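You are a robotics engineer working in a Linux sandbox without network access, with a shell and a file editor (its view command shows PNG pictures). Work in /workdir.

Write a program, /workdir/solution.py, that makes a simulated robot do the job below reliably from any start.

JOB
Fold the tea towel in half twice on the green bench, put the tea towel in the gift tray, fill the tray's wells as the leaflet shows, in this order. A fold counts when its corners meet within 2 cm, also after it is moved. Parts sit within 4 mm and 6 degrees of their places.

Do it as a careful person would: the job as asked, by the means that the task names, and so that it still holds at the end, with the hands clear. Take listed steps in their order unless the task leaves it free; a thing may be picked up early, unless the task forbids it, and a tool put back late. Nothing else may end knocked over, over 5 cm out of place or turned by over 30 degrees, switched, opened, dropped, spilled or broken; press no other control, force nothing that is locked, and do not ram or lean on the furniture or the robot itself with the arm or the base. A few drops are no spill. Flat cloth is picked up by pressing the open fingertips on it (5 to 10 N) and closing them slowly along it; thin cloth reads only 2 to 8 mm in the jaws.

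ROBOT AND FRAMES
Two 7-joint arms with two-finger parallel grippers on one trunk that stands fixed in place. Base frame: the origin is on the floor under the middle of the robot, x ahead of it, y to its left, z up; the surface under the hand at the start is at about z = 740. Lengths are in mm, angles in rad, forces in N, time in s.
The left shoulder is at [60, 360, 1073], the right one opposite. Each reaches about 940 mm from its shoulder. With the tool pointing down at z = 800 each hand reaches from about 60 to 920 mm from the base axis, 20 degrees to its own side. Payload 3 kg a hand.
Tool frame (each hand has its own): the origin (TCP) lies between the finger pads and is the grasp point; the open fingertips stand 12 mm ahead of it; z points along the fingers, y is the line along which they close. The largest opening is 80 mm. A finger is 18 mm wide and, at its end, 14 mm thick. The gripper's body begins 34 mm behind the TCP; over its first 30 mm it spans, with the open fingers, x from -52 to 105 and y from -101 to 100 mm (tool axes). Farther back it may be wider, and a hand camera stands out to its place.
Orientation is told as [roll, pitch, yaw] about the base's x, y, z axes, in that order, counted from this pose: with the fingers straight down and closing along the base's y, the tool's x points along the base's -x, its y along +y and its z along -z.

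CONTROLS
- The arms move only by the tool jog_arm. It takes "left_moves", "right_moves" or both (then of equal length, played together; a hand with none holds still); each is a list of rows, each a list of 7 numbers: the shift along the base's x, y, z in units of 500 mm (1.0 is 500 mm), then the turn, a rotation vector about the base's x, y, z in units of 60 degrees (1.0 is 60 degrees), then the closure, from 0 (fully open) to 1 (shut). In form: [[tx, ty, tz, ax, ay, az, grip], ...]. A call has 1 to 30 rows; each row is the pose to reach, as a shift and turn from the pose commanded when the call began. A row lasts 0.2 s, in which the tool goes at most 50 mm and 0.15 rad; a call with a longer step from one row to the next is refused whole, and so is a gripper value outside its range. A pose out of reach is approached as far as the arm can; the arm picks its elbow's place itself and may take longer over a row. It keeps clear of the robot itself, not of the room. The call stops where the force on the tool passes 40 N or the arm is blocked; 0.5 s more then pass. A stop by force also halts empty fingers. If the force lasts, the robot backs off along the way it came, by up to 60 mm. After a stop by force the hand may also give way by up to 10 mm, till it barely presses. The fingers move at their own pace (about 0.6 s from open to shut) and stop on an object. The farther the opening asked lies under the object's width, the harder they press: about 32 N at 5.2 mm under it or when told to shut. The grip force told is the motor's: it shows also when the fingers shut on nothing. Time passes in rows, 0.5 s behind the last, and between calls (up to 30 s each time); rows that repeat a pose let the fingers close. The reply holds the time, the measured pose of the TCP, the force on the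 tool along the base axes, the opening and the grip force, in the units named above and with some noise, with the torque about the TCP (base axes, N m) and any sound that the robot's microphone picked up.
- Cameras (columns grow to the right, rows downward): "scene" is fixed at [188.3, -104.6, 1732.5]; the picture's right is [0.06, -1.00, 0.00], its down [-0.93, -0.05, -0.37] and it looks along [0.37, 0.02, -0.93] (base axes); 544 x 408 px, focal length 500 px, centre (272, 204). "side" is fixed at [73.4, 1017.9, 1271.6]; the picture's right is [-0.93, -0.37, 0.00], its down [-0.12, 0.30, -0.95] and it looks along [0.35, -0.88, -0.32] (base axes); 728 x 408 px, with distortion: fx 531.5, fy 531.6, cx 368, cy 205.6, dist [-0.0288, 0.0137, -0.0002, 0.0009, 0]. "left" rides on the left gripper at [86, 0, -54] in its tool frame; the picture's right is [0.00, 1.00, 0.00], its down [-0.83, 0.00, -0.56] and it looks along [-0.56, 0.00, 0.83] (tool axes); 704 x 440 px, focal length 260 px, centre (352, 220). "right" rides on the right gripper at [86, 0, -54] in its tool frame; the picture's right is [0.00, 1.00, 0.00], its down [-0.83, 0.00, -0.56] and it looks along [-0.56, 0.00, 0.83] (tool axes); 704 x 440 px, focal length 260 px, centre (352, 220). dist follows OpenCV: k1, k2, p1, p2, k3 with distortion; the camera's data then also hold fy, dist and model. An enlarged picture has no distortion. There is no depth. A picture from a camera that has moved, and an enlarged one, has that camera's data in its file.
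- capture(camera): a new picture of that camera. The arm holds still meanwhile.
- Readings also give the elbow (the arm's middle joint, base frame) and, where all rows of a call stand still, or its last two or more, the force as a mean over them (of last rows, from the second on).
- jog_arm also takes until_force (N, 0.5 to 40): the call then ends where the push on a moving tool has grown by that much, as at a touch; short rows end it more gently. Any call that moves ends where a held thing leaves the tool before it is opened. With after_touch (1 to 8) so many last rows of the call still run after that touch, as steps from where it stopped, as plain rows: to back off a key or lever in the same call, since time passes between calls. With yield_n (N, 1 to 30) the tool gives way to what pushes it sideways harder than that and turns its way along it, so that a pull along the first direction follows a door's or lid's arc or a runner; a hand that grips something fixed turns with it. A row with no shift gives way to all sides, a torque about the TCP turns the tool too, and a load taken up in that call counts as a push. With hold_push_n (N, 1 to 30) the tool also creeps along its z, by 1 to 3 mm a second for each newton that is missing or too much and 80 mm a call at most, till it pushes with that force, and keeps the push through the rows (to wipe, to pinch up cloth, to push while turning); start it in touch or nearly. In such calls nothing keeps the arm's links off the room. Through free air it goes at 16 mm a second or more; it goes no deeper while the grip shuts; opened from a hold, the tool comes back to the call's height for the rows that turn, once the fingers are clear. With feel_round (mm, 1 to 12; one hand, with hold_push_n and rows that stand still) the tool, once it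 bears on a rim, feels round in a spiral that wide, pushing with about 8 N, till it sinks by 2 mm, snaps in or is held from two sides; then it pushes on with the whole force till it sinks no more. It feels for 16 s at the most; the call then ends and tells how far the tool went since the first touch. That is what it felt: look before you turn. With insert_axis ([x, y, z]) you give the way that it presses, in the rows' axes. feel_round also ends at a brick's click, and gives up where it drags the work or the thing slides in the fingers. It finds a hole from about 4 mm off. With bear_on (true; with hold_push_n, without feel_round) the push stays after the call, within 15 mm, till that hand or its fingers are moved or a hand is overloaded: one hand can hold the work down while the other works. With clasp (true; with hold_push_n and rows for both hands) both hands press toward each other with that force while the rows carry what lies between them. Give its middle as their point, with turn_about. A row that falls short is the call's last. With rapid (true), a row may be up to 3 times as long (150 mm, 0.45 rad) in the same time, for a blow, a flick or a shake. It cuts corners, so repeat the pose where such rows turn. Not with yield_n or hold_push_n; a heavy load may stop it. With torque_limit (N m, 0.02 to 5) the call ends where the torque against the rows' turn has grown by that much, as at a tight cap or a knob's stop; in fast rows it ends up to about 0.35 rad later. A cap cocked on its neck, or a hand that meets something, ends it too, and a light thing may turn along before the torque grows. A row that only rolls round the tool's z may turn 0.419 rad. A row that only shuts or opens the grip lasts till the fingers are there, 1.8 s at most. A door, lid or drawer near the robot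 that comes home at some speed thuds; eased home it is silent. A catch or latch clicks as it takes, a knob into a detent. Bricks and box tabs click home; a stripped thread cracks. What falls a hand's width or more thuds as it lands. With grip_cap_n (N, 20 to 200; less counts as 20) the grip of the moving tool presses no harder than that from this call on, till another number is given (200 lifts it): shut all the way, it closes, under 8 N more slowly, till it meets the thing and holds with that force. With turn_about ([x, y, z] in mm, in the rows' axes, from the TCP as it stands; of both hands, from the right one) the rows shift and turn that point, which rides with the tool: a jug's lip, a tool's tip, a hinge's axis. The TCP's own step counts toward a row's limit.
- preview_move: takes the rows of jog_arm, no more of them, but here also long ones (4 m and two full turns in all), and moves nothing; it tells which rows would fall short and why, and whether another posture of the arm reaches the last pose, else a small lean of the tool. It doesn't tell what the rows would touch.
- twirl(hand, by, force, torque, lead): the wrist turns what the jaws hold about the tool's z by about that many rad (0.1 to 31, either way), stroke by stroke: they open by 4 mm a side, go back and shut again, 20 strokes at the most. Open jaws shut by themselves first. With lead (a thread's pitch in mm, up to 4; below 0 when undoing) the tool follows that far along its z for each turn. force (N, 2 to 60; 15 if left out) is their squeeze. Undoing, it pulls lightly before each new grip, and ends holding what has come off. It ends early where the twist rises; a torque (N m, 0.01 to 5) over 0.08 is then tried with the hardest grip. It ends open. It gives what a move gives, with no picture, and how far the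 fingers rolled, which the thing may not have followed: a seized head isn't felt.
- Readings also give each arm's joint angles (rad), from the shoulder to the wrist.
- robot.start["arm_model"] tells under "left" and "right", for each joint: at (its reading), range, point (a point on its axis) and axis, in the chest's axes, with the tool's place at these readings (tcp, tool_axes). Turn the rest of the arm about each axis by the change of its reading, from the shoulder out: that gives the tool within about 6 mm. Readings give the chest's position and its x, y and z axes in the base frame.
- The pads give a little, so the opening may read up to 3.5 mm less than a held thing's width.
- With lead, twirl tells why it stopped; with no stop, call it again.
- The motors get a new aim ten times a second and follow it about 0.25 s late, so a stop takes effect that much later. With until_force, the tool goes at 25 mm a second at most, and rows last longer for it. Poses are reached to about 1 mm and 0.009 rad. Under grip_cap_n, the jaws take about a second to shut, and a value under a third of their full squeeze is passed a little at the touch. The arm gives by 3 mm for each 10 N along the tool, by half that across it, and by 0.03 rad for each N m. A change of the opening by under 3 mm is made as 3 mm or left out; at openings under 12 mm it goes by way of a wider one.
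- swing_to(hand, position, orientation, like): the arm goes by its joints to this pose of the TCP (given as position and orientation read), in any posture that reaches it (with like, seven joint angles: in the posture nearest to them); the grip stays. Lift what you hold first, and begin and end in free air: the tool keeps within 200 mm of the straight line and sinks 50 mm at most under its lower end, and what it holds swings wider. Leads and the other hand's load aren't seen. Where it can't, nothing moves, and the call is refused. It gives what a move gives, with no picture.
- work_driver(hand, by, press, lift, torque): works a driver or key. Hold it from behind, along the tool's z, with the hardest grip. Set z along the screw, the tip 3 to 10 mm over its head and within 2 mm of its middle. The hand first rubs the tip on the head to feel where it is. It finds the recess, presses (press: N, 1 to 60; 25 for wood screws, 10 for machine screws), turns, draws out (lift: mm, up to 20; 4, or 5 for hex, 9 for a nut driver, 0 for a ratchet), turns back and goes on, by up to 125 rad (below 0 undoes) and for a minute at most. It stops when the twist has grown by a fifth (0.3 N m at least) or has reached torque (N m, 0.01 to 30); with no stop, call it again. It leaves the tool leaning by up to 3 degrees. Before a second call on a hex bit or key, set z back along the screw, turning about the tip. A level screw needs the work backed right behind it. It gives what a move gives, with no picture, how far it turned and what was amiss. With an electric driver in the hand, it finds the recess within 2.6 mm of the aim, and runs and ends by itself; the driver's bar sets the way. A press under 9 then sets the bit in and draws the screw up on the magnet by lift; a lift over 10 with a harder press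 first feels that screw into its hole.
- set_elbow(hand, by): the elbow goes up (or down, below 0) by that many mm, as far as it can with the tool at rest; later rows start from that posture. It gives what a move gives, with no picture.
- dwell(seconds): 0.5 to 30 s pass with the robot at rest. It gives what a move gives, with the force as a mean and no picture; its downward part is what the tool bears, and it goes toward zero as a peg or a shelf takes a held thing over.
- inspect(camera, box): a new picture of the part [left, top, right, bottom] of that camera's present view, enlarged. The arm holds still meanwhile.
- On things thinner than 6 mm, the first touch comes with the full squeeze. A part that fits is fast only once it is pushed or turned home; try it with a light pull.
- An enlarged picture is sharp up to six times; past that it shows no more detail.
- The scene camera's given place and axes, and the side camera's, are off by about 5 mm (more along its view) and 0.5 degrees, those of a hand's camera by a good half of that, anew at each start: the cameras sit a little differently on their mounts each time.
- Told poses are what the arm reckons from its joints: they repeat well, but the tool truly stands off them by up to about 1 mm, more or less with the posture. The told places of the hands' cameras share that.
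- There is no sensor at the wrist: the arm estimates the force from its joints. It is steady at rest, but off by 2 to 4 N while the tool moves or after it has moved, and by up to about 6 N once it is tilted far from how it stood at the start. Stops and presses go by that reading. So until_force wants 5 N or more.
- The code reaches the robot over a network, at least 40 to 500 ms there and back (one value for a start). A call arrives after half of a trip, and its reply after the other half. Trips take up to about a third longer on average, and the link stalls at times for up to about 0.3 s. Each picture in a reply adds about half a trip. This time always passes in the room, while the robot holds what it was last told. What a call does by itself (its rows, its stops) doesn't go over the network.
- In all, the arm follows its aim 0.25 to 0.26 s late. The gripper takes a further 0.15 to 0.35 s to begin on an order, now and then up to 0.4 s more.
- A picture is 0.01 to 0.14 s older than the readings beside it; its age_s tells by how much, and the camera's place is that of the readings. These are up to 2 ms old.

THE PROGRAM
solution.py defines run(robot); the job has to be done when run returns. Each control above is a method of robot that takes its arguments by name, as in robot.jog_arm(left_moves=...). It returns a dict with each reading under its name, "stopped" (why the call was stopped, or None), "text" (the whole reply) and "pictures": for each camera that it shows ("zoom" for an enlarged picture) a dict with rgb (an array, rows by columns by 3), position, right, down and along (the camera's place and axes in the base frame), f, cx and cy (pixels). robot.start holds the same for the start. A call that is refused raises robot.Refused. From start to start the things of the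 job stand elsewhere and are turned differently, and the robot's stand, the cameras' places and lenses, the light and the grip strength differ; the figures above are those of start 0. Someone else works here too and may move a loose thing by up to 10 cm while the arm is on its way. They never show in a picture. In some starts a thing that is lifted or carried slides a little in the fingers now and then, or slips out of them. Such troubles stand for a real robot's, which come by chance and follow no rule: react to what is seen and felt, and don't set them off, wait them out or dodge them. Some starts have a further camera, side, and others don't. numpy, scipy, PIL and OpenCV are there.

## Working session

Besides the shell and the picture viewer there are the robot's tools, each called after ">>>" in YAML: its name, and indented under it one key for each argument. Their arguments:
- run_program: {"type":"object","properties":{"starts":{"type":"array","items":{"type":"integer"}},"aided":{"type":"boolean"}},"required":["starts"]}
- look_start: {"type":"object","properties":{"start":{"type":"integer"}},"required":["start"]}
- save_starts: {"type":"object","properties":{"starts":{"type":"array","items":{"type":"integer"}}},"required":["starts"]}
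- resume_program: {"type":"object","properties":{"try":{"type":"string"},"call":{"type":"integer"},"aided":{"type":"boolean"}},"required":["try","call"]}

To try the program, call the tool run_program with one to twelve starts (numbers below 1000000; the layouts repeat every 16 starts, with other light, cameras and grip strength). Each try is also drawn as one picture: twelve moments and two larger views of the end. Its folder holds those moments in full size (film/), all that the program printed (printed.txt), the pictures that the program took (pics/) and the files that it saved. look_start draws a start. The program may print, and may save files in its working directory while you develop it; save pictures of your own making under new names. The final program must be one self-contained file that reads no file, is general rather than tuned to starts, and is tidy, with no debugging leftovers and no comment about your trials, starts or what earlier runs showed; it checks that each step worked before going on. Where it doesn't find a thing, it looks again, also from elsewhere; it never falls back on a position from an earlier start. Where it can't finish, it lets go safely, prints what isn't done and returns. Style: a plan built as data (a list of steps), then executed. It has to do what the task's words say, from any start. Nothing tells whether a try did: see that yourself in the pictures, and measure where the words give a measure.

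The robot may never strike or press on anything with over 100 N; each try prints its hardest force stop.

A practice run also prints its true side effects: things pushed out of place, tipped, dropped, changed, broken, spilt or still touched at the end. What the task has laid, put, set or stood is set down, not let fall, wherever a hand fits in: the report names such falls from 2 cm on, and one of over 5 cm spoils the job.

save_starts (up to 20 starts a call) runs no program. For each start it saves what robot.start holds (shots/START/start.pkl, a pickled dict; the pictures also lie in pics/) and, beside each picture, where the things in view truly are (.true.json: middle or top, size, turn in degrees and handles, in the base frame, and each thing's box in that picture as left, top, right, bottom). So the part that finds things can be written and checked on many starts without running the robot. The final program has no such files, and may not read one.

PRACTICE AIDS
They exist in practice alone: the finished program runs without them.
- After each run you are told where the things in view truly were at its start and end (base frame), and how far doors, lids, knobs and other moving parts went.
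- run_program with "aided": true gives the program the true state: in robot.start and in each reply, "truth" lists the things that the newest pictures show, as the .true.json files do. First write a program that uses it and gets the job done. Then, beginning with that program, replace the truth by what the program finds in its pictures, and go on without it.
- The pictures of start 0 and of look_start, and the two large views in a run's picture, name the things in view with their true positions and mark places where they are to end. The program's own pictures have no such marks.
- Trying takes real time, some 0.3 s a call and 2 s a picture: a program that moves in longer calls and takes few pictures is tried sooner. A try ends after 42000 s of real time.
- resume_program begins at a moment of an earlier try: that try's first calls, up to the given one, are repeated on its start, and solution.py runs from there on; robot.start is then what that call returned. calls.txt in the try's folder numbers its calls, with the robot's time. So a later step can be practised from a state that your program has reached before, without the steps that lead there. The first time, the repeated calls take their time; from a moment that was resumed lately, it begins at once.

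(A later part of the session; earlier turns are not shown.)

```bash
cd /workdir && ls && wc -l src/*.py exp/*.py && cat mk.sh && cat src/a_base.py
```

```text
__pycache__
circ.py
common.py
data
dev.py
exp
kin.py
lg.sh
lk.py
lk2.py
mk.sh
mock.py
old
pics
raw.py
runs
sh.py
shots
show.sh
solution.py
src
start0
th.py
tp.py
tq.py
tq2.py
tv.py
two.sh
v
views.py
   211 src/a_base.py
   124 src/b_see.py
   109 src/c_parts.py
    89 src/d_cloth.py
    54 src/e_cell.py
   392 src/f_job.py
    63 src/g_fold.py
   175 src/h_pack.py
    88 src/i_plan.py
    55 exp/common.py
    30 exp/dbg.py
    14 exp/e1.py
    28 exp/e10.py
    20 exp/e11.py
    13 exp/e12.py
    15 exp/e13.py
    20 exp/e14.py
    29 exp/e2.py
    31 exp/e3.py
    17 exp/e4.py
    12 exp/e5.py
    12 exp/e6.py
    19 exp/e7.py
    18 exp/e8.py
    21 exp/e9.py
    16 exp/f1.py
    11 exp/f2.py
    17 exp/f3.py
    42 exp/g1.py
    19 exp/g2.py
    31 exp/g3.py
    15 exp/g4.py
    32 exp/g5.py
    38 exp/g6.py
    42 exp/g7.py
    24 exp/g8.py
    11 exp/g9.py
    25 exp/h1.py
    10 exp/h2.py
     7 exp/h3.py
     6 exp/h4.py
    17 exp/h5.py
   118 exp/lib.py
    34 exp/p1.py
    21 exp/s1.py
    24 exp/s2.py
    11 exp/t1.py
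    41 exp/t2.py
    17 exp/t3.py
    33 exp/t4.py
    73 exp/t5.py
    24 exp/u1.py
     7 exp/u2.py
    12 exp/u3.py
     5 exp/u4.py
     9 exp/w1.py
  2451 total
#!/bin/bash
cd /workdir; cat src/[a-y]_*.py exp/dbg.py exp/common.py exp/$1.py > solution.py; python -m pyflakes solution.py 2>/dev/null || python -m py_compile solution.py; date
"""Fold the tea towel twice, lay it in the gift tray and fill the tray's wells.

Lengths are in mm and angles in rad, in the base frame.  A pose is the vector
[x, y, z, yaw, lean_x, lean_y]: the hand is turned by yaw about the vertical
and its fingers then swing from straight down towards (lean_x, lean_y).
"""
import contextlib
import itertools
import math
from collections import Counter, namedtuple

import cv2
import numpy as np
from scipy import ndimage, optimize, signal
from scipy.spatial.transform import Rotation

HANDS = ('left', 'right')
SHOULDER = {'left': np.array([60.0, 360.0]), 'right': np.array([60.0, -360.0])}
BENCH = 740.0           # height of the bench top
TOUCH = BENCH + 13      # height of the TCP with the fingertips on the bench
REACH = 765.0           # from the shoulder, fingers straight down on the bench
WRIST_TRAVEL = 2.65     # to either side of its middle
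FINGERS_DOWN = np.diag([-1.0, 1.0, -1.0])


class Trouble(Exception):
    """A step did not have the effect that it should have."""


# ---------------------------------------------------------------- geometry

def vec(*values):
    return np.array(values, float)


def norm(v):
    return float(np.linalg.norm(v))


def unit(v):
    return np.asarray(v, float) / max(norm(v), 1e-9)


def heading(angle):
    return vec(math.cos(angle), math.sin(angle))


def angle_of(v):
    return math.atan2(v[1], v[0])


def across(v):
    return vec(-v[1], v[0])


def nearest_turn(angle, to, period=2 * math.pi):
    return angle + period * round((to - angle) / period)


def pose(xy, z, yaw=0.0, lean=(0.0, 0.0)):
    return vec(xy[0], xy[1], z, yaw, lean[0], lean[1])


def shifted(p, dx=0.0, dy=0.0, dz=0.0):
    return p + vec(dx, dy, dz, 0, 0, 0)


def at_height(p, z):
    return shifted(p, dz=z - p[2])


def tool_axes(p):
    turn = Rotation.from_rotvec([p[5], -p[4], 0]) * Rotation.from_rotvec([0, 0, p[3]])
    return turn.as_matrix() @ FINGERS_DOWN


def read_axes(orientation):
    return Rotation.from_euler('xyz', orientation).as_matrix() @ FINGERS_DOWN


def reach_limits(z):
    """How near to and far from its shoulder a hand gets at this height, fingers straight down."""
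    return (np.interp(z, [760, 830, 980, 1100], [250, 325, 325, 200]),
            np.interp(z, [900, 1100, 1250, 1350], [REACH, 735, 665, 595]))


def within_reach(hand, p):
    out = p[:2] - SHOULDER[hand]
    nearest, farthest = reach_limits(p[2])
    return nearest - 25 < norm(out) - 170 * p[4:] @ unit(out) < farthest + 5


def airborne(hand, xy, z, yaw=0.0, lean=(0.0, 0.0)):
    """A pose that leans further outwards or inwards as far as the arm needs to get there."""
    out = np.asarray(xy, float) - SHOULDER[hand]
    wrist = norm(out) - 200 * unit(out) @ lean
    more = (wrist - np.clip(wrist, *reach_limits(z))) / 200
    return pose(xy, z, yaw, lean + unit(out) * np.clip(more, -0.5, 0.7))


def raised(hand, p, z):
    return airborne(hand, p[:2], z, p[3], p[4:])


def easy_yaw(hand, xy):
    """The yaw that has the wrist in the middle of its travel."""
    return angle_of(np.asarray(xy)[:2] - SHOULDER[hand]) + (-0.785 if hand == 'left' else 0.785)


# ---------------------------------------------------------------- the robot

class Arms:
    """Moves the hands along poses and keeps their latest readings."""

    def __init__(self, robot):
        self.robot = robot
        self.reading = dict(robot.start)
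        self.aim = {hand: pose((0, 0), 0) for hand in HANDS}
        self.aim = {hand: self.measured(hand) for hand in HANDS}
        self.opening = {hand: 80.0 if self.width(hand) > 40 else 0.0 for hand in HANDS}

    def width(self, hand):
        return float(self.reading[hand + '_width'])

    def holds(self, hand):
        return self.opening[hand] == 0 and self.width(hand) > 0.6

    def force(self, hand):
        return np.array(self.reading[hand + '_ft_force'], float)

    def measured(self, hand):
        axes = read_axes(self.reading[hand + '_orientation'])
        lean = unit(axes[:2, 2]) * math.acos(min(1.0, -axes[2, 2]))
        rest = Rotation.from_rotvec([-lean[1], lean[0], 0]).as_matrix() @ axes
        yaw = nearest_turn(angle_of(-rest[:2, 0]), self.aim[hand][3])
        return vec(*self.reading[hand + '_position'], yaw, *lean)

    def jog(self, steps, **options):
        """One call: steps maps a hand to its rows, each a pose and an opening."""
        moves = {}
        for hand, rows in steps.items():
            start = self.aim[hand]
            back = tool_axes(start).T
            moves[hand + '_moves'] = [
                [*map(float, (p[:3] - start[:3]) / 500),
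                 *map(float, Rotation.from_matrix(tool_axes(p) @ back).as_rotvec() / (math.pi / 3)),
                 float(np.clip(1 - opening / 80, 0, 1))]
                for p, opening in rows]
        reply = self.robot.jog_arm(**moves, **options)
        self.reading.update(reply)
        cut_short = reply['stopped'] or 'hold_push_n' in options or 'out of reach' in reply['text']
        for hand, rows in steps.items():
            self.aim[hand], self.opening[hand] = rows[-1][0].copy(), rows[-1][1]
            here = self.measured(hand)
            if 'hold_push_n' in options:
                self.aim[hand] = shifted(here, dz=-0.3 * max(0.0, self.force(hand)[2]))
            elif cut_short or norm(here[:3] - self.aim[hand][:3]) > 8:
                self.aim[hand] = here
        return reply['stopped']

    def move(self, step=45.0, rest=0, opening=None, options=None, **ways):
        """Takes each named hand through its poses, together; tells what stopped them."""
        ways = {hand: [self.aim[hand], *np.atleast_2d(way)] for hand, way in ways.items()}
        rows = {hand: [] for hand in ways}
        for leg in range(1, len(next(iter(ways.values())))):
            spans = [way[leg] - way[leg - 1] for way in ways.values()]
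            count = max(math.ceil(max(norm(s[:3]) / step, (abs(s[3]) + norm(s[4:])) / 0.14, 1))
                        for s in spans)
            for hand, span in zip(ways, spans):
                rows[hand] += [ways[hand][leg - 1] + span * (i + 1) / count for i in range(count)]
        for hand in rows:
            width = self.opening[hand] if opening is None else opening
            rows[hand] = [(p, width) for p in rows[hand] + rows[hand][-1:] * rest]
        while any(rows.values()):
            count = min(30, *(self.rows_in_one_call(hand, rows[hand]) for hand in rows))
            stopped = self.jog({hand: rows[hand][:count] for hand in rows}, **(options or {}))
            if stopped:
                return stopped
            rows = {hand: rows[hand][count:] for hand in rows}
            if any(r and norm(r[0][0][:3] - self.aim[hand][:3]) > 49 for hand, r in rows.items()):
                return 'out of reach'
        return None

    def rows_in_one_call(self, hand, rows):
        turned = [abs(p[3] - self.aim[hand][3]) > 2.6 for p, _ in rows]
        return turned.index(True) if any(turned) else len(rows)

    def go(self, within=12.0, **how):
        """A move that has to arrive."""
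        stopped = self.move(**how)
        for hand in HANDS:
            if hand in how:
                miss = norm(self.measured(hand)[:3] - np.atleast_2d(how[hand])[-1][:3])
                if miss > within:
                    raise Trouble(f'the {hand} hand stayed {miss:.0f} mm short: {stopped}')

    def rise(self, by, *hands):
        self.move(**{hand: raised(hand, self.aim[hand], self.aim[hand][2] + by) for hand in hands})

    def swing(self, hand, target):
        """Goes by the joints to a pose in free air, into the posture nearest to that at the start."""
        orientation = Rotation.from_matrix(tool_axes(target) @ FINGERS_DOWN).as_euler('xyz')
        with contextlib.suppress(self.robot.Refused):
            self.reading.update(self.robot.swing_to(
                hand=hand, position=target[:3].tolist(), orientation=orientation.tolist(),
                like=list(self.robot.start[hand + '_joint angles'])))
            self.aim[hand] = target.copy()
            self.aim[hand] = self.measured(hand)

    def set_jaws(self, opening, *hands, **options):
        self.jog({hand: [(self.aim[hand], opening)] for hand in hands}, **options)
```

```bash
cd /workdir && cat src/f_job.py
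```

```text
# Where to pinch, the line along which the fingers close, their opening, the way in which
# the cloth leads from there to the other hand, and whether the fingertips stand on it.
Pinch = namedtuple('Pinch', 'spot closing opening lead on_cloth', defaults=[True])


class Pair(namedtuple('Pair', 'middle angle span lean')):
    """Both hands on a line that runs from the right to the left one, cameras outwards, leaning apart."""

    @classmethod
    def through(cls, right, left, lean, ahead=0.0):
        line = left - right
        return cls((right + left) / 2 - ahead * across(unit(line)), angle_of(line), norm(line), lean)

    @property
    def ahead(self):
        return -across(heading(self.angle))

    def poses(self, high, ahead=0.0, tip=0.0):
        """The hands this high over the bench, shifted and with the fingers tipped across their line."""
        poses = {}
        for hand, side in zip(HANDS, (1, -1)):
            out = side * heading(self.angle)
            poses[hand] = airborne(hand, self.middle + ahead * self.ahead + out * self.span / 2, TOUCH + high,
                                   self.angle - (math.pi if hand == 'left' else 0),
                                   tip * self.ahead - self.lean * out)
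        return poses


class Towel:
    """Looking at the towel and handling it; it is always laid by drawing it along as it comes down."""

    def __init__(self, cell, tray):
        self.cell, self.arms = cell, cell.arms
        near_hem = max(cell.near + np.interp(cell.near, [330, 430], [45, 35]), 305)
        self.hems = {-1: near_hem, 1: near_hem + SHORT}
        reach = SHOULDER['right'][1] + math.sqrt(REACH ** 2 - (self.hems[1] - 40 - SHOULDER['right'][0]) ** 2)
        self.tray_side = tray.corners()[:, 1].max()
        self.right_y = min(max(reach - 20, self.tray_side + 65), cell.left_edge - 530)
        self.middle = vec(near_hem + SHORT / 2, self.right_y + LONG / 2)

    # -- looking

    def outline(self, hand, step=1.5):
        cell = self.cell
        return Outline(TopView(cell.picture(hand), (cell.near - 20, cell.right_edge),
                               (cell.near + WORK_DEPTH, cell.left_edge + 20), step=step))

    def overview(self, xy, height=420.0):
        """The outline from above, by the right hand's camera unless that hand holds the towel."""
        cell = self.cell
        if self.arms.holds('right'):
            cell.travel(left=cell.viewpoint('left', xy, height, ahead=0.45))
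            return self.outline('left')
        cell.travel(opening=80, left=cell.rest_pose('left'),
                    right=cell.viewpoint('right', (xy[0], min(xy[1], self.right_y + 130)), height, ahead=0.5))
        return self.outline('right')

    def find(self):
        """Looks from one place after another until the whole towel shows."""
        outlines = []
        for shift in (0, 0), (-60, -330), (90, 0), (90, -330):
            with contextlib.suppress(Trouble):
                outlines.append(self.overview(self.middle + shift))
                if outlines[-1].whole():
                    break
        if not outlines:
            raise Trouble('the towel is nowhere to be seen')
        return max(outlines, key=lambda outline: outline.area)

    def close_look(self, places, yaws):
        cell = self.cell
        cell.travel(**{hand: cell.viewpoint(hand, xy, 200, yaws[hand]) for hand, xy in places.items()})
        return {hand: self.outline(hand) for hand in places}

    # -- the fingers on the cloth

    def stance(self, hand, pinch, turn=0.0):
        """The pose for a pinch, leaning only about the line along which the fingers close."""
        out = pinch.spot - SHOULDER[hand]
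        side = across(pinch.closing) * math.copysign(1, across(pinch.closing) @ out)
        lean = min(0.55, max(0.0, norm(out) - REACH) / 170 / max(0.2, side @ unit(out)))
        easy = easy_yaw(hand, pinch.spot)
        if lean > 0.22:
            yaw = nearest_turn(angle_of(-side), easy)
        else:
            yaw = nearest_turn(angle_of(side), easy - np.clip(turn / 2, -0.85, 0.85), math.pi)
        return pose(pinch.spot, TOUCH + 5 + 7 * lean, yaw, side * lean)

    def press(self, strokes, push=7.0, settle=4):
        """With the fingertips pressed down, takes each hand through its shifts and openings."""
        rows = {}
        for hand, stroke in strokes.items():
            start = self.arms.aim[hand]
            rows[hand] = [(start, self.arms.opening[hand])] * settle
            rows[hand] += [(shifted(start, *shift), opening) for shift, opening in stroke]
        return self.arms.jog(rows, hold_push_n=push)

    def pleat(self, hands, rows=2, settle=4):
        """Closes the fingers along the cloth, so that it rises between them."""
        self.press({hand: [(vec(0, 0), self.arms.opening[hand] * part) for part in np.linspace(1, 0, rows + 1)[1:]]
                    for hand in hands}, settle=settle)

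    def unpleat(self, hands, opening):
        """Strokes the pleats flat again and rises."""
        self.press({hand: [(vec(0, 0), opening / 2), (vec(0, 0), opening)] for hand in hands}, settle=2)
        self.arms.rise(60, *hands)

    def pinch(self, pinches, rise=0.0):
        """Pinches the cloth up; tells for each hand the yaw that has it leading inwards."""
        stances, yaws = {}, {}
        for hand, pinch in pinches.items():
            turn = nearest_turn(angle_of(-OUTWARDS[hand]) - angle_of(pinch.lead), 0)
            stances[hand] = shifted(self.stance(hand, pinch, turn), dz=rise if pinch.on_cloth else 0)
            easy = easy_yaw(hand, self.middle + OUTWARDS[hand] * LONG / 2)
            yaws[hand] = np.clip(stances[hand][3] + turn, easy - WRIST_TRAVEL + 0.5, easy + WRIST_TRAVEL - 0.5)
            self.arms.opening[hand] = pinch.opening
        self.cell.travel(**stances)
        pressed = [hand for hand, pinch in pinches.items() if pinch.on_cloth]
        if pressed:
            self.pleat(pressed, 6, 4 + round(rise / 3))
        for hand in pinches.keys() - pressed:
            self.arms.move(step=2, **{hand: shifted(stances[hand], dz=-3.7)})
            self.arms.set_jaws(0, hand)
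        if not all(1.4 < self.arms.width(hand) < 20 for hand in pinches):
            if len(pressed) == 2:
                self.unpleat(pressed, 44)
            raise Trouble('the towel is not between the fingers')
        return yaws

    def check_hold(self, *hands):
        for hand in hands:
            if not self.arms.holds(hand):
                raise Trouble(f'the towel has slipped out of the {hand} hand')

    def let_go(self, *hands):
        """Opens just above the bench and rises."""
        arms = self.arms
        hands = [hand for hand in hands if arms.opening[hand] < 80]
        if hands:
            arms.move(**{hand: at_height(arms.aim[hand], max(arms.aim[hand][2], TOUCH + 7)) for hand in hands})
            arms.set_jaws(80, *hands)
            arms.rise(50, *hands)

    # -- carrying it by its tips

    def lift(self, starts):
        rises = {}
        for hand, start in starts.items():
            here = self.arms.aim[hand]
            rises[hand] = airborne(hand, here[:2], (here[2] + start[2]) / 2, here[3])
        self.arms.go(step=40, rest=2, within=25, **{hand: [rises[hand], starts[hand]] for hand in starts})
        self.check_hold(*starts)

    def path(self, hand, end, way, length, drag):
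        """The poses that lay hanging cloth of this length behind the hand."""
        profile = [(length + drag, length + 15), (length, length - 30), (length / 2, length / 2 - 18),
                   (35, 24), (0, 10)]
        return [airborne(hand, end[:2] - way * back, TOUCH + high, end[3]) for back, high in profile]

    def lay(self, hand, end, way, length, drag):
        """Lifts the towel clear and lays it, moving along way, until the hand is at end."""
        path = self.path(hand, end, way, length, drag)
        self.lift({hand: path[0]})
        self.arms.go(step=30, **{hand: path[1:]})
        self.check_hold(hand)

    def stretch_and_lay(self, yaws, way, inset, longest):
        """Pulls the hanging towel taut between the hands and lays it across the bench; tells their span."""
        arms = self.arms
        span = np.clip(norm(arms.aim['left'][:2] - arms.aim['right'][:2]) - 15, 300, longest - 15)
        x = self.hems[way] + (22 if way < 0 else 0)
        ends = {'right': pose((x, self.right_y + inset), 0, yaws['right']),
                'left': pose((x, self.right_y + inset + span), 0, yaws['left'])}
        self.lift({hand: self.path(hand, end, vec(way, 0), SHORT - 20, 50)[0] for hand, end in ends.items()})
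        arms.move(step=10, options={'until_force': 5.5}, left=shifted(arms.aim['left'], dy=longest - span))
        self.check_hold(*HANDS)
        taut = arms.aim['left'][1] - arms.aim['right'][1]
        ends['left'][1] = ends['right'][1] + 0.96 * taut
        arms.go(step=30, within=20,
                **{hand: self.path(hand, end, vec(way, 0), SHORT - 20, 50) for hand, end in ends.items()})
        self.check_hold(*HANDS)
        return taut

    def put_down(self):
        """Lays whatever the hands still hold on the free part of the bench and lets go."""
        arms = self.arms
        held = [hand for hand in HANDS if arms.holds(hand) and arms.aim[hand][2] > TOUCH + 25]
        self.let_go(*(hand for hand in HANDS if hand not in held))
        if len(held) == 2:
            middle = (arms.aim['left'][:2] + arms.aim['right'][:2]) / 2
            ends = {hand: arms.aim[hand][:2] - middle + (self.middle[0], max(middle[1], self.right_y + 130))
                    for hand in HANDS}
            arms.move(step=30, **{hand: [airborne(hand, ends[hand], z, arms.aim[hand][3])
                                         for z in (max(arms.aim[hand][2], 1000), TOUCH + 22)] for hand in HANDS})
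        elif held:
            hand = held[0]
            self.cell.rest(HANDS[hand == 'left'])
            end = pose(self.middle + OUTWARDS[hand] * 160, 0, arms.aim[hand][3])
            start = airborne(hand, self.middle - OUTWARDS[hand] * 60, TOUCH + 420, end[3])
            arms.move(step=30, **{hand: [airborne(hand, arms.aim[hand][:2], start[2], end[3]), start,
                                         airborne(hand, end[:2], TOUCH + 20, end[3])]})
        if any(arms.holds(hand) and arms.aim[hand][2] > TOUCH + 45 for hand in HANDS):
            arms.move(step=30, **{hand: airborne(hand, arms.aim[hand][:2], TOUCH + 40, arms.aim[hand][3])
                                  for hand in HANDS if arms.holds(hand)})
        self.let_go(*HANDS)

    # -- carrying it by a line across it

    def follow(self, *stations, **how):
        self.arms.go(**{hand: [station[hand] for station in stations] for hand in HANDS}, **how)

    def come_down(self, pair, opening):
        """From apart to where the hands all but touch the cloth."""
        wide = pair._replace(angle=max(pair.angle, 0.9), span=max(pair.span, 220))
        self.cell.travel(opening=opening, **wide.poses(200))
        self.follow(pair.poses(100), pair.poses(20), pair.poses(8), rest=1)

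    def part(self, pair, ahead=0.0):
        """The hands open, rise and go apart."""
        self.arms.opening.update(left=80.0, right=80.0)
        self.follow(pair._replace(span=max(pair.span, 330), lean=0).poses(250, ahead), within=40)

    def drape(self, start, end, length, back=1):
        """Lifts the pleats, lays what hangs from them ahead (or behind: back = -1) and tips them over."""
        def station(high, ahead, tip=0.0):
            return end.poses(high, back * ahead, back * tip)

        self.follow(start.poses(length + 20), station(length + 20, length + 50), step=35, rest=3, within=25)
        self.check_hold(*HANDS)
        self.follow(station(length - 30, length), station(length / 2 - 18, length / 2),
                    station(37, 50, 0.4), station(17, 0, 0.4), step=30)
        self.check_hold(*HANDS)
        self.arms.set_jaws(40, *HANDS)
        self.follow(station(22, -40, 0.4), station(90, -40), step=30, within=40)
        self.part(end)


class Spreader:
    """Opens the heap out between the hands, then lays it afresh and turns it over until it is flat."""

    FLAP = 80.0         # of the hem that is left lying on top when the towel is turned over

    def __init__(self, towel):
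        self.towel, self.cell, self.arms = towel, towel.cell, towel.arms
        self.choices = np.random.default_rng(0)

    def spread(self, passes=30):
        towel, laid, troubles = self.towel, False, 0
        for _ in range(passes):
            outline = towel.find()
            if outline.lies_flat() and norm(outline.middle - towel.middle) < 90:
                return outline
            try:
                if outline.middle[1] < towel.tray_side + 60:
                    self.fetch(outline)
                elif troubles > 2 or not self.hem_is_in_front(outline):
                    self.open_out(outline, troubles)
                    laid = False
                elif laid:
                    self.turn_over(outline)
                    laid = False
                else:
                    self.lay_afresh(outline)
                    laid = True
                troubles = 0
            except Trouble as trouble:
                print(f'While spreading the towel: {trouble}.')
                troubles += 1
                towel.put_down()
        raise Trouble('the towel does not come to lie flat')

    def fetch(self, outline):
        """Brings the towel back from the tray's side of the bench."""
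        self.cell.rest('left')
        spot = outline.thickest() + self.choices.uniform(-12, 12, 2)
        self.towel.pinch({'right': Pinch(spot, vec(0, 1), 70.0, vec(0, 1))}, 18)
        self.arms.rise(80, 'right')
        self.towel.put_down()

    # -- from a heap to a sheet

    def open_out(self, outline, troubles):
        towel = self.towel
        tips = self.sharp_tips(outline)
        tip = tips[self.choices.integers(len(tips)) if troubles else 0]
        for _ in range(3):
            self.cell.rest('right')
            taut = self.draw_diagonal(tip)
            towel.let_go('left')
            outline = towel.overview(towel.middle)
            tip = self.upper_corner(outline)
            if taut > 470 and self.turn_open(outline, tip):
                break
            towel.let_go(*HANDS)
        towel.let_go(*HANDS)

    def sharp_tips(self, outline):
        """The outline's tips that the left hand gets to, the most corner-like one first."""
        tips = {tuple(tip.round(-1)): (tip, inwards)
                for tip, inwards in (outline.tip(heading(angle)) for angle in np.arange(12) * math.pi / 6)}
        return sorted(tips.values(), key=lambda tip: 70 * outline.fill(tip[0]) - norm(tip[0] - outline.middle)
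                      + 3 * max(0, norm(tip[0] - SHOULDER['left']) - REACH)
                      + 3 * max(0, 270 - norm(tip[0] - SHOULDER['left']))
                      + 9 * max(0, self.cell.near + 10 - tip[0][0]))

    def take_tips(self, tips, rise=0.0):
        """Gathers each tip from both sides, after a close look at it."""
        looks = {hand: nearest_turn(angle_of(inwards), easy_yaw(hand, tip), math.pi)
                 for hand, (tip, inwards) in tips.items()}
        outlines = self.towel.close_look({hand: tip + 15 * inwards for hand, (tip, inwards) in tips.items()}, looks)
        pinches = {}
        for hand, (tip, inwards) in tips.items():
            tip, inwards = outlines[hand].tip(-inwards, tip, 45)
            spot, half = outlines[hand].cross_section(tip + 40 * inwards, across(inwards))
            if half >= 28:
                pinches[hand] = Pinch(spot, across(inwards), np.clip(2 * half - 22, 42, 80), inwards)
            else:
                pinches[hand] = Pinch(spot - 10 * inwards, across(inwards), 79.0, inwards, False)
        return self.towel.pinch(pinches, rise)

    def draw_diagonal(self, tip):
        """Hung from one tip, the towel ends in the opposite corner; it is stretched between the two."""
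        towel = self.towel
        yaws = self.take_tips({'left': tip}, 6)
        end = pose((towel.middle[0], towel.right_y + 490), 0, yaws['left'])
        towel.lay('left', end, vec(0, 1), 490, 40)
        self.cell.travel(right=self.cell.viewpoint('right', end[:2] - vec(0, 420), 300, 0.8))
        yaws.update(self.take_tips({'right': towel.outline('right').tip(vec(0, -1))}))
        return towel.stretch_and_lay(yaws, -1, 0, 510)

    def upper_corner(self, outline):
        """Of the corners that the diagonal lay shows, the one whose stripes run on over the middle."""
        corners = [outline.tip(unit(vec(1, 0) + 0.5 * OUTWARDS[hand])) for hand in HANDS]
        upper = outline.weave(vec(self.towel.hems[-1] + 117, (corners[0][0][1] + corners[1][0][1]) / 2))
        unlike = [abs(nearest_turn(outline.weave(tip + 55 * inwards) - upper, 0, math.pi / 2))
                  for tip, inwards in corners]
        return corners[int(np.argmin([max(u, 0.14) - 1e-4 * c[0][0] for u, c in zip(unlike, corners)]))]

    def turn_open(self, outline, corner):
        """Turns the upper corner over like a page and lays the towel from its long edge, if it has one."""
        towel = self.towel
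        if corner[0][1] > towel.right_y + 240:
            tips, yaws = {'left': corner}, {'right': self.arms.aim['right'][3]}
            far_end = self.arms.aim['right'][:2] - vec(0, 35)
        else:
            tips, yaws = {'right': corner, 'left': outline.tip(vec(0, 1))}, {}
            far_end = tips['left'][0]
            towel.let_go('right')
        if norm(far_end - corner[0]) < 395:
            return False
        yaws.update(self.take_tips(tips))
        towel.stretch_and_lay(yaws, 1, 20, 420)
        return True

    # -- from a sheet to a flat one

    def take_near_hem(self, outline, flap, opening):
        """Pleats both ends of a line that runs this far behind the near hem."""
        towel, (middle, axis, length, _) = self.towel, outline.box()
        spots, inset = [], self.choices.uniform(18, 24)
        for out in -axis, axis:
            on_line = outline.edges(middle + out * (length / 2 - 70), across(axis))[1] - flap * across(axis)
            spots.append(outline.edges(on_line, out)[1] - inset * out)
        pair = Pair.through(*spots, 0)
        towel.come_down(pair, opening)
        towel.pleat(HANDS)
        if min(self.arms.width(hand) for hand in HANDS) < 1.4:
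            towel.unpleat(HANDS, opening + 4)
            raise Trouble('the towel is not between the fingers')
        return pair

    def turn_over(self, outline, opening):
        """Turns what is tucked under to the top, where it falls open as the towel is laid."""
        pair, body = self.take_near_hem(outline, self.FLAP, opening), SHORT - self.FLAP
        end = Pair(vec(max(self.cell.near + 65, 300) + body, self.towel.middle[1]), math.pi / 2, pair.span, 0)
        self.towel.drape(pair, end, body, -1)

    def lay_afresh(self, outline, opening):
        """Hangs the towel from its near hem and lays it again, with a step back to lay that hem outwards."""
        towel, flap = self.towel, opening / 2 + 25
        pair, body = self.take_near_hem(outline, flap, opening), SHORT - flap
        end = Pair(vec(towel.hems[-1] + flap + 30, towel.middle[1]), math.pi / 2, pair.span, 0)
        towel.follow(pair.poses(body / 2 + 20, 90), end.poses(body + 20, body + 25), step=35, rest=3, within=25)
        towel.check_hold(*HANDS)
        towel.follow(end.poses(body - 35, body - 35), end.poses(body / 2 - 18, body / 2 - 35), end.poses(45, 0), step=30)
        towel.follow(end.poses(34, 5), end.poses(6, 45), end.poses(4, 15), step=10)
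        towel.check_hold(*HANDS)
        towel.press({hand: [(vec(-15, 0) * part + OUTWARDS[hand] * 4 * part, (opening + 6) * min(1, 2 * part))
                            for part in (0.25, 0.5, 0.75, 1)] for hand in HANDS}, settle=3)
        self.arms.rise(60, *HANDS)
```

```bash
cd /workdir && cat src/d_cloth.py src/e_cell.py
```

```text
# ---------------------------------------------------------------- the towel's outline

LONG, SHORT = 450.0, 320.0      # the towel's sides
CHECK = 39.0                    # from stripe to stripe


class Outline:
    """The towel's silhouette on the bench."""

    def __init__(self, view):
        self.view, self.mask = view, view.towel()
        self.points = view.xy[self.mask]
        if len(self.points) * view.step ** 2 < 1200:
            raise Trouble('the towel is not in view')
        self.area = len(self.points) * view.step ** 2
        self.depth = ndimage.distance_transform_edt(self.mask) * view.step
        self.middle = self.points.mean(axis=0)

    def thickest(self):
        score = self.depth[self.mask] - 0.3 * np.linalg.norm(self.points - self.middle, axis=1)
        return self.points[np.argmax(score)]

    def tip(self, outwards, around=None, within=90.0):
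        """The sharp point that reaches farthest outwards, and the way into the cloth from it."""
        angle = 2 * math.pi * self.view.share(self.mask, 40)
        rim = self.mask & (self.depth < 1.5 * self.view.step)
        if around is not None:
            rim &= np.linalg.norm(self.view.xy - around, axis=-1) < within
        if rim.sum() < 10:
            raise Trouble('no corner of the towel is where it should lie')
        score = self.view.xy[rim] @ outwards - 70 * np.maximum(angle[rim], 1.2) - 25 * angle[rim]
        tip = self.view.xy[rim][np.argmax(score)]
        close = self.points[np.linalg.norm(self.points - tip, axis=1) < 70]
        return tip, unit(close.mean(axis=0) - tip)

    def fill(self, tip, radius=45.0):
        """The angle that the cloth takes up around a tip."""
        close = np.linalg.norm(self.points - tip, axis=1) < radius
        return 2 * close.sum() * self.view.step ** 2 / radius ** 2

    def cross_section(self, spot, direction):
        """The middle and half the width of the cloth along a line through spot."""
        steps = np.arange(70.0)
        runs = [np.argmin(np.append(self.view.at(self.mask, spot + side * steps[:, None] * direction), False))
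                for side in (1, -1)]
        return spot + direction * np.clip((runs[0] - runs[1]) / 2, -15, 15), sum(runs) / 2

    def edges(self, spot, direction, band=30.0):
        """The two places where a band through spot leaves the cloth, the one ahead last."""
        steps = np.arange(-LONG, LONG, 0.5)
        lines = spot + np.linspace(-band / 2, band / 2, 15)[:, None, None] * across(direction)
        inside = self.view.at(self.mask, lines + steps[:, None] * direction)
        return (spot + steps[inside.argmax(axis=1)].mean() * direction,
                spot + steps[::-1][inside[:, ::-1].argmax(axis=1)].mean() * direction)

    def weave(self, spot, radius=50.0):
        """The direction of the stripes around a spot, up to a quarter turn."""
        offsets = self.view.xy - spot
        weights = np.exp(-2 * (offsets ** 2).sum(axis=-1) / radius ** 2) * (self.depth > 4)
        close = weights > 0.02
        if close.sum() < 50:
            raise Trouble('the towel does not lie as expected')
        blue = weights[close] * (self.view.blue[close] - np.average(self.view.blue[close], weights=weights[close]))
        angles = np.arange(90) * math.pi / 90
        waves = np.exp(2j * math.pi / CHECK * offsets[close] @ [np.cos(angles), np.sin(angles)])
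        return angles[np.argmax(np.abs(blue @ waves).reshape(2, 45).sum(axis=0))]

    def box(self):
        """Middle, long axis (pointing left), length and width of the box around it."""
        middle, (a, b), degrees = cv2.minAreaRect(self.points.astype(np.float32))
        angle = math.radians(degrees) + (0 if a >= b else math.pi / 2)
        return vec(*middle), heading(nearest_turn(angle, math.pi / 2, math.pi)), max(a, b), min(a, b)

    def lacks(self):
        """How far the cloth stays from each corner of its box."""
        middle, axis, length, width = self.box()
        corners = [middle + (a * length * axis + b * width * across(axis)) / 2 for a in (1, -1) for b in (1, -1)]
        return [np.linalg.norm(self.points - corner, axis=1).min() for corner in corners]

    def lies_flat(self):
        _, axis, length, width = self.box()
        return (LONG - 2 < length < LONG + 20 and SHORT - 5 < width < SHORT + 16 and abs(axis[0]) < 0.3
                and self.area > 0.965 * LONG * SHORT and max(self.lacks()) < 9)

    def whole(self):
        """Whether the picture goes on all round the towel."""
        return (self.view.grow(self.mask, 6) & ~self.view.seen).sum() * self.view.step ** 2 < 300


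# ---------------------------------------------------------------- the job

WORK_DEPTH = 428.0      # from the bench's near edge; the leaflet stands behind
OUTWARDS = {'left': vec(0, 1), 'right': vec(0, -1)}


class Cell:
    """The robot at its bench: what is known of the place, and how to look at it."""

    def __init__(self, robot):
        self.robot, self.arms = robot, Arms(robot)
        self.cast = {hand: None for hand in HANDS}
        self.mount = {hand: np.zeros(6) for hand in HANDS}
        self.near = self.left_edge = self.right_edge = None

    def picture(self, hand):
        data = self.robot.capture(camera=hand)['pictures'][hand]
        picture = Picture(data, self.arms.width(hand), self.cast[hand], self.mount[hand])
        self.cast[hand] = picture.cast
        return picture

    def rest_pose(self, hand):
        return pose((380, 660) if hand == 'left' else (420, -330), 1080)

    def viewpoint(self, hand, xy, height, yaw=0.0, ahead=0.3):
        """A pose with the camera at this height over the bench and xy well in view."""
        at = np.asarray(xy) + (86 - ahead * height) * heading(yaw)
        return airborne(hand, at, BENCH + height - 54, yaw)

    def travel(self, opening=None, **targets):
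        """Takes the hands up, over and down to their poses."""
        ways = {}
        for hand, target in targets.items():
            here = self.arms.aim[hand]
            z = max(min(here[2], 1000), min(target[2], 1000), BENCH + 100)
            ways[hand] = [raised(hand, here, max(z, here[2])), raised(hand, target, max(z, target[2])),
                          shifted(target, dz=12 * (target[2] < z)), target]
        self.arms.go(rest=1, opening=opening, **ways)

    def rest(self, hand):
        """Takes an empty hand out of the way."""
        try:
            self.travel(opening=80, **{hand: self.rest_pose(hand)})
        except Trouble:
            self.arms.swing(hand, self.rest_pose(hand))

    def survey(self):
        self.arms.go(left=pose((370, 450), 1150, 0, (-0.12, 0)),
                     right=pose((370, -170), 1150, 0, (-0.12, 0)), opening=80, rest=1)
        pictures = [self.picture(hand) for hand in HANDS]
        self.near, self.left_edge, self.right_edge = find_bench(pictures)
        return pictures
```

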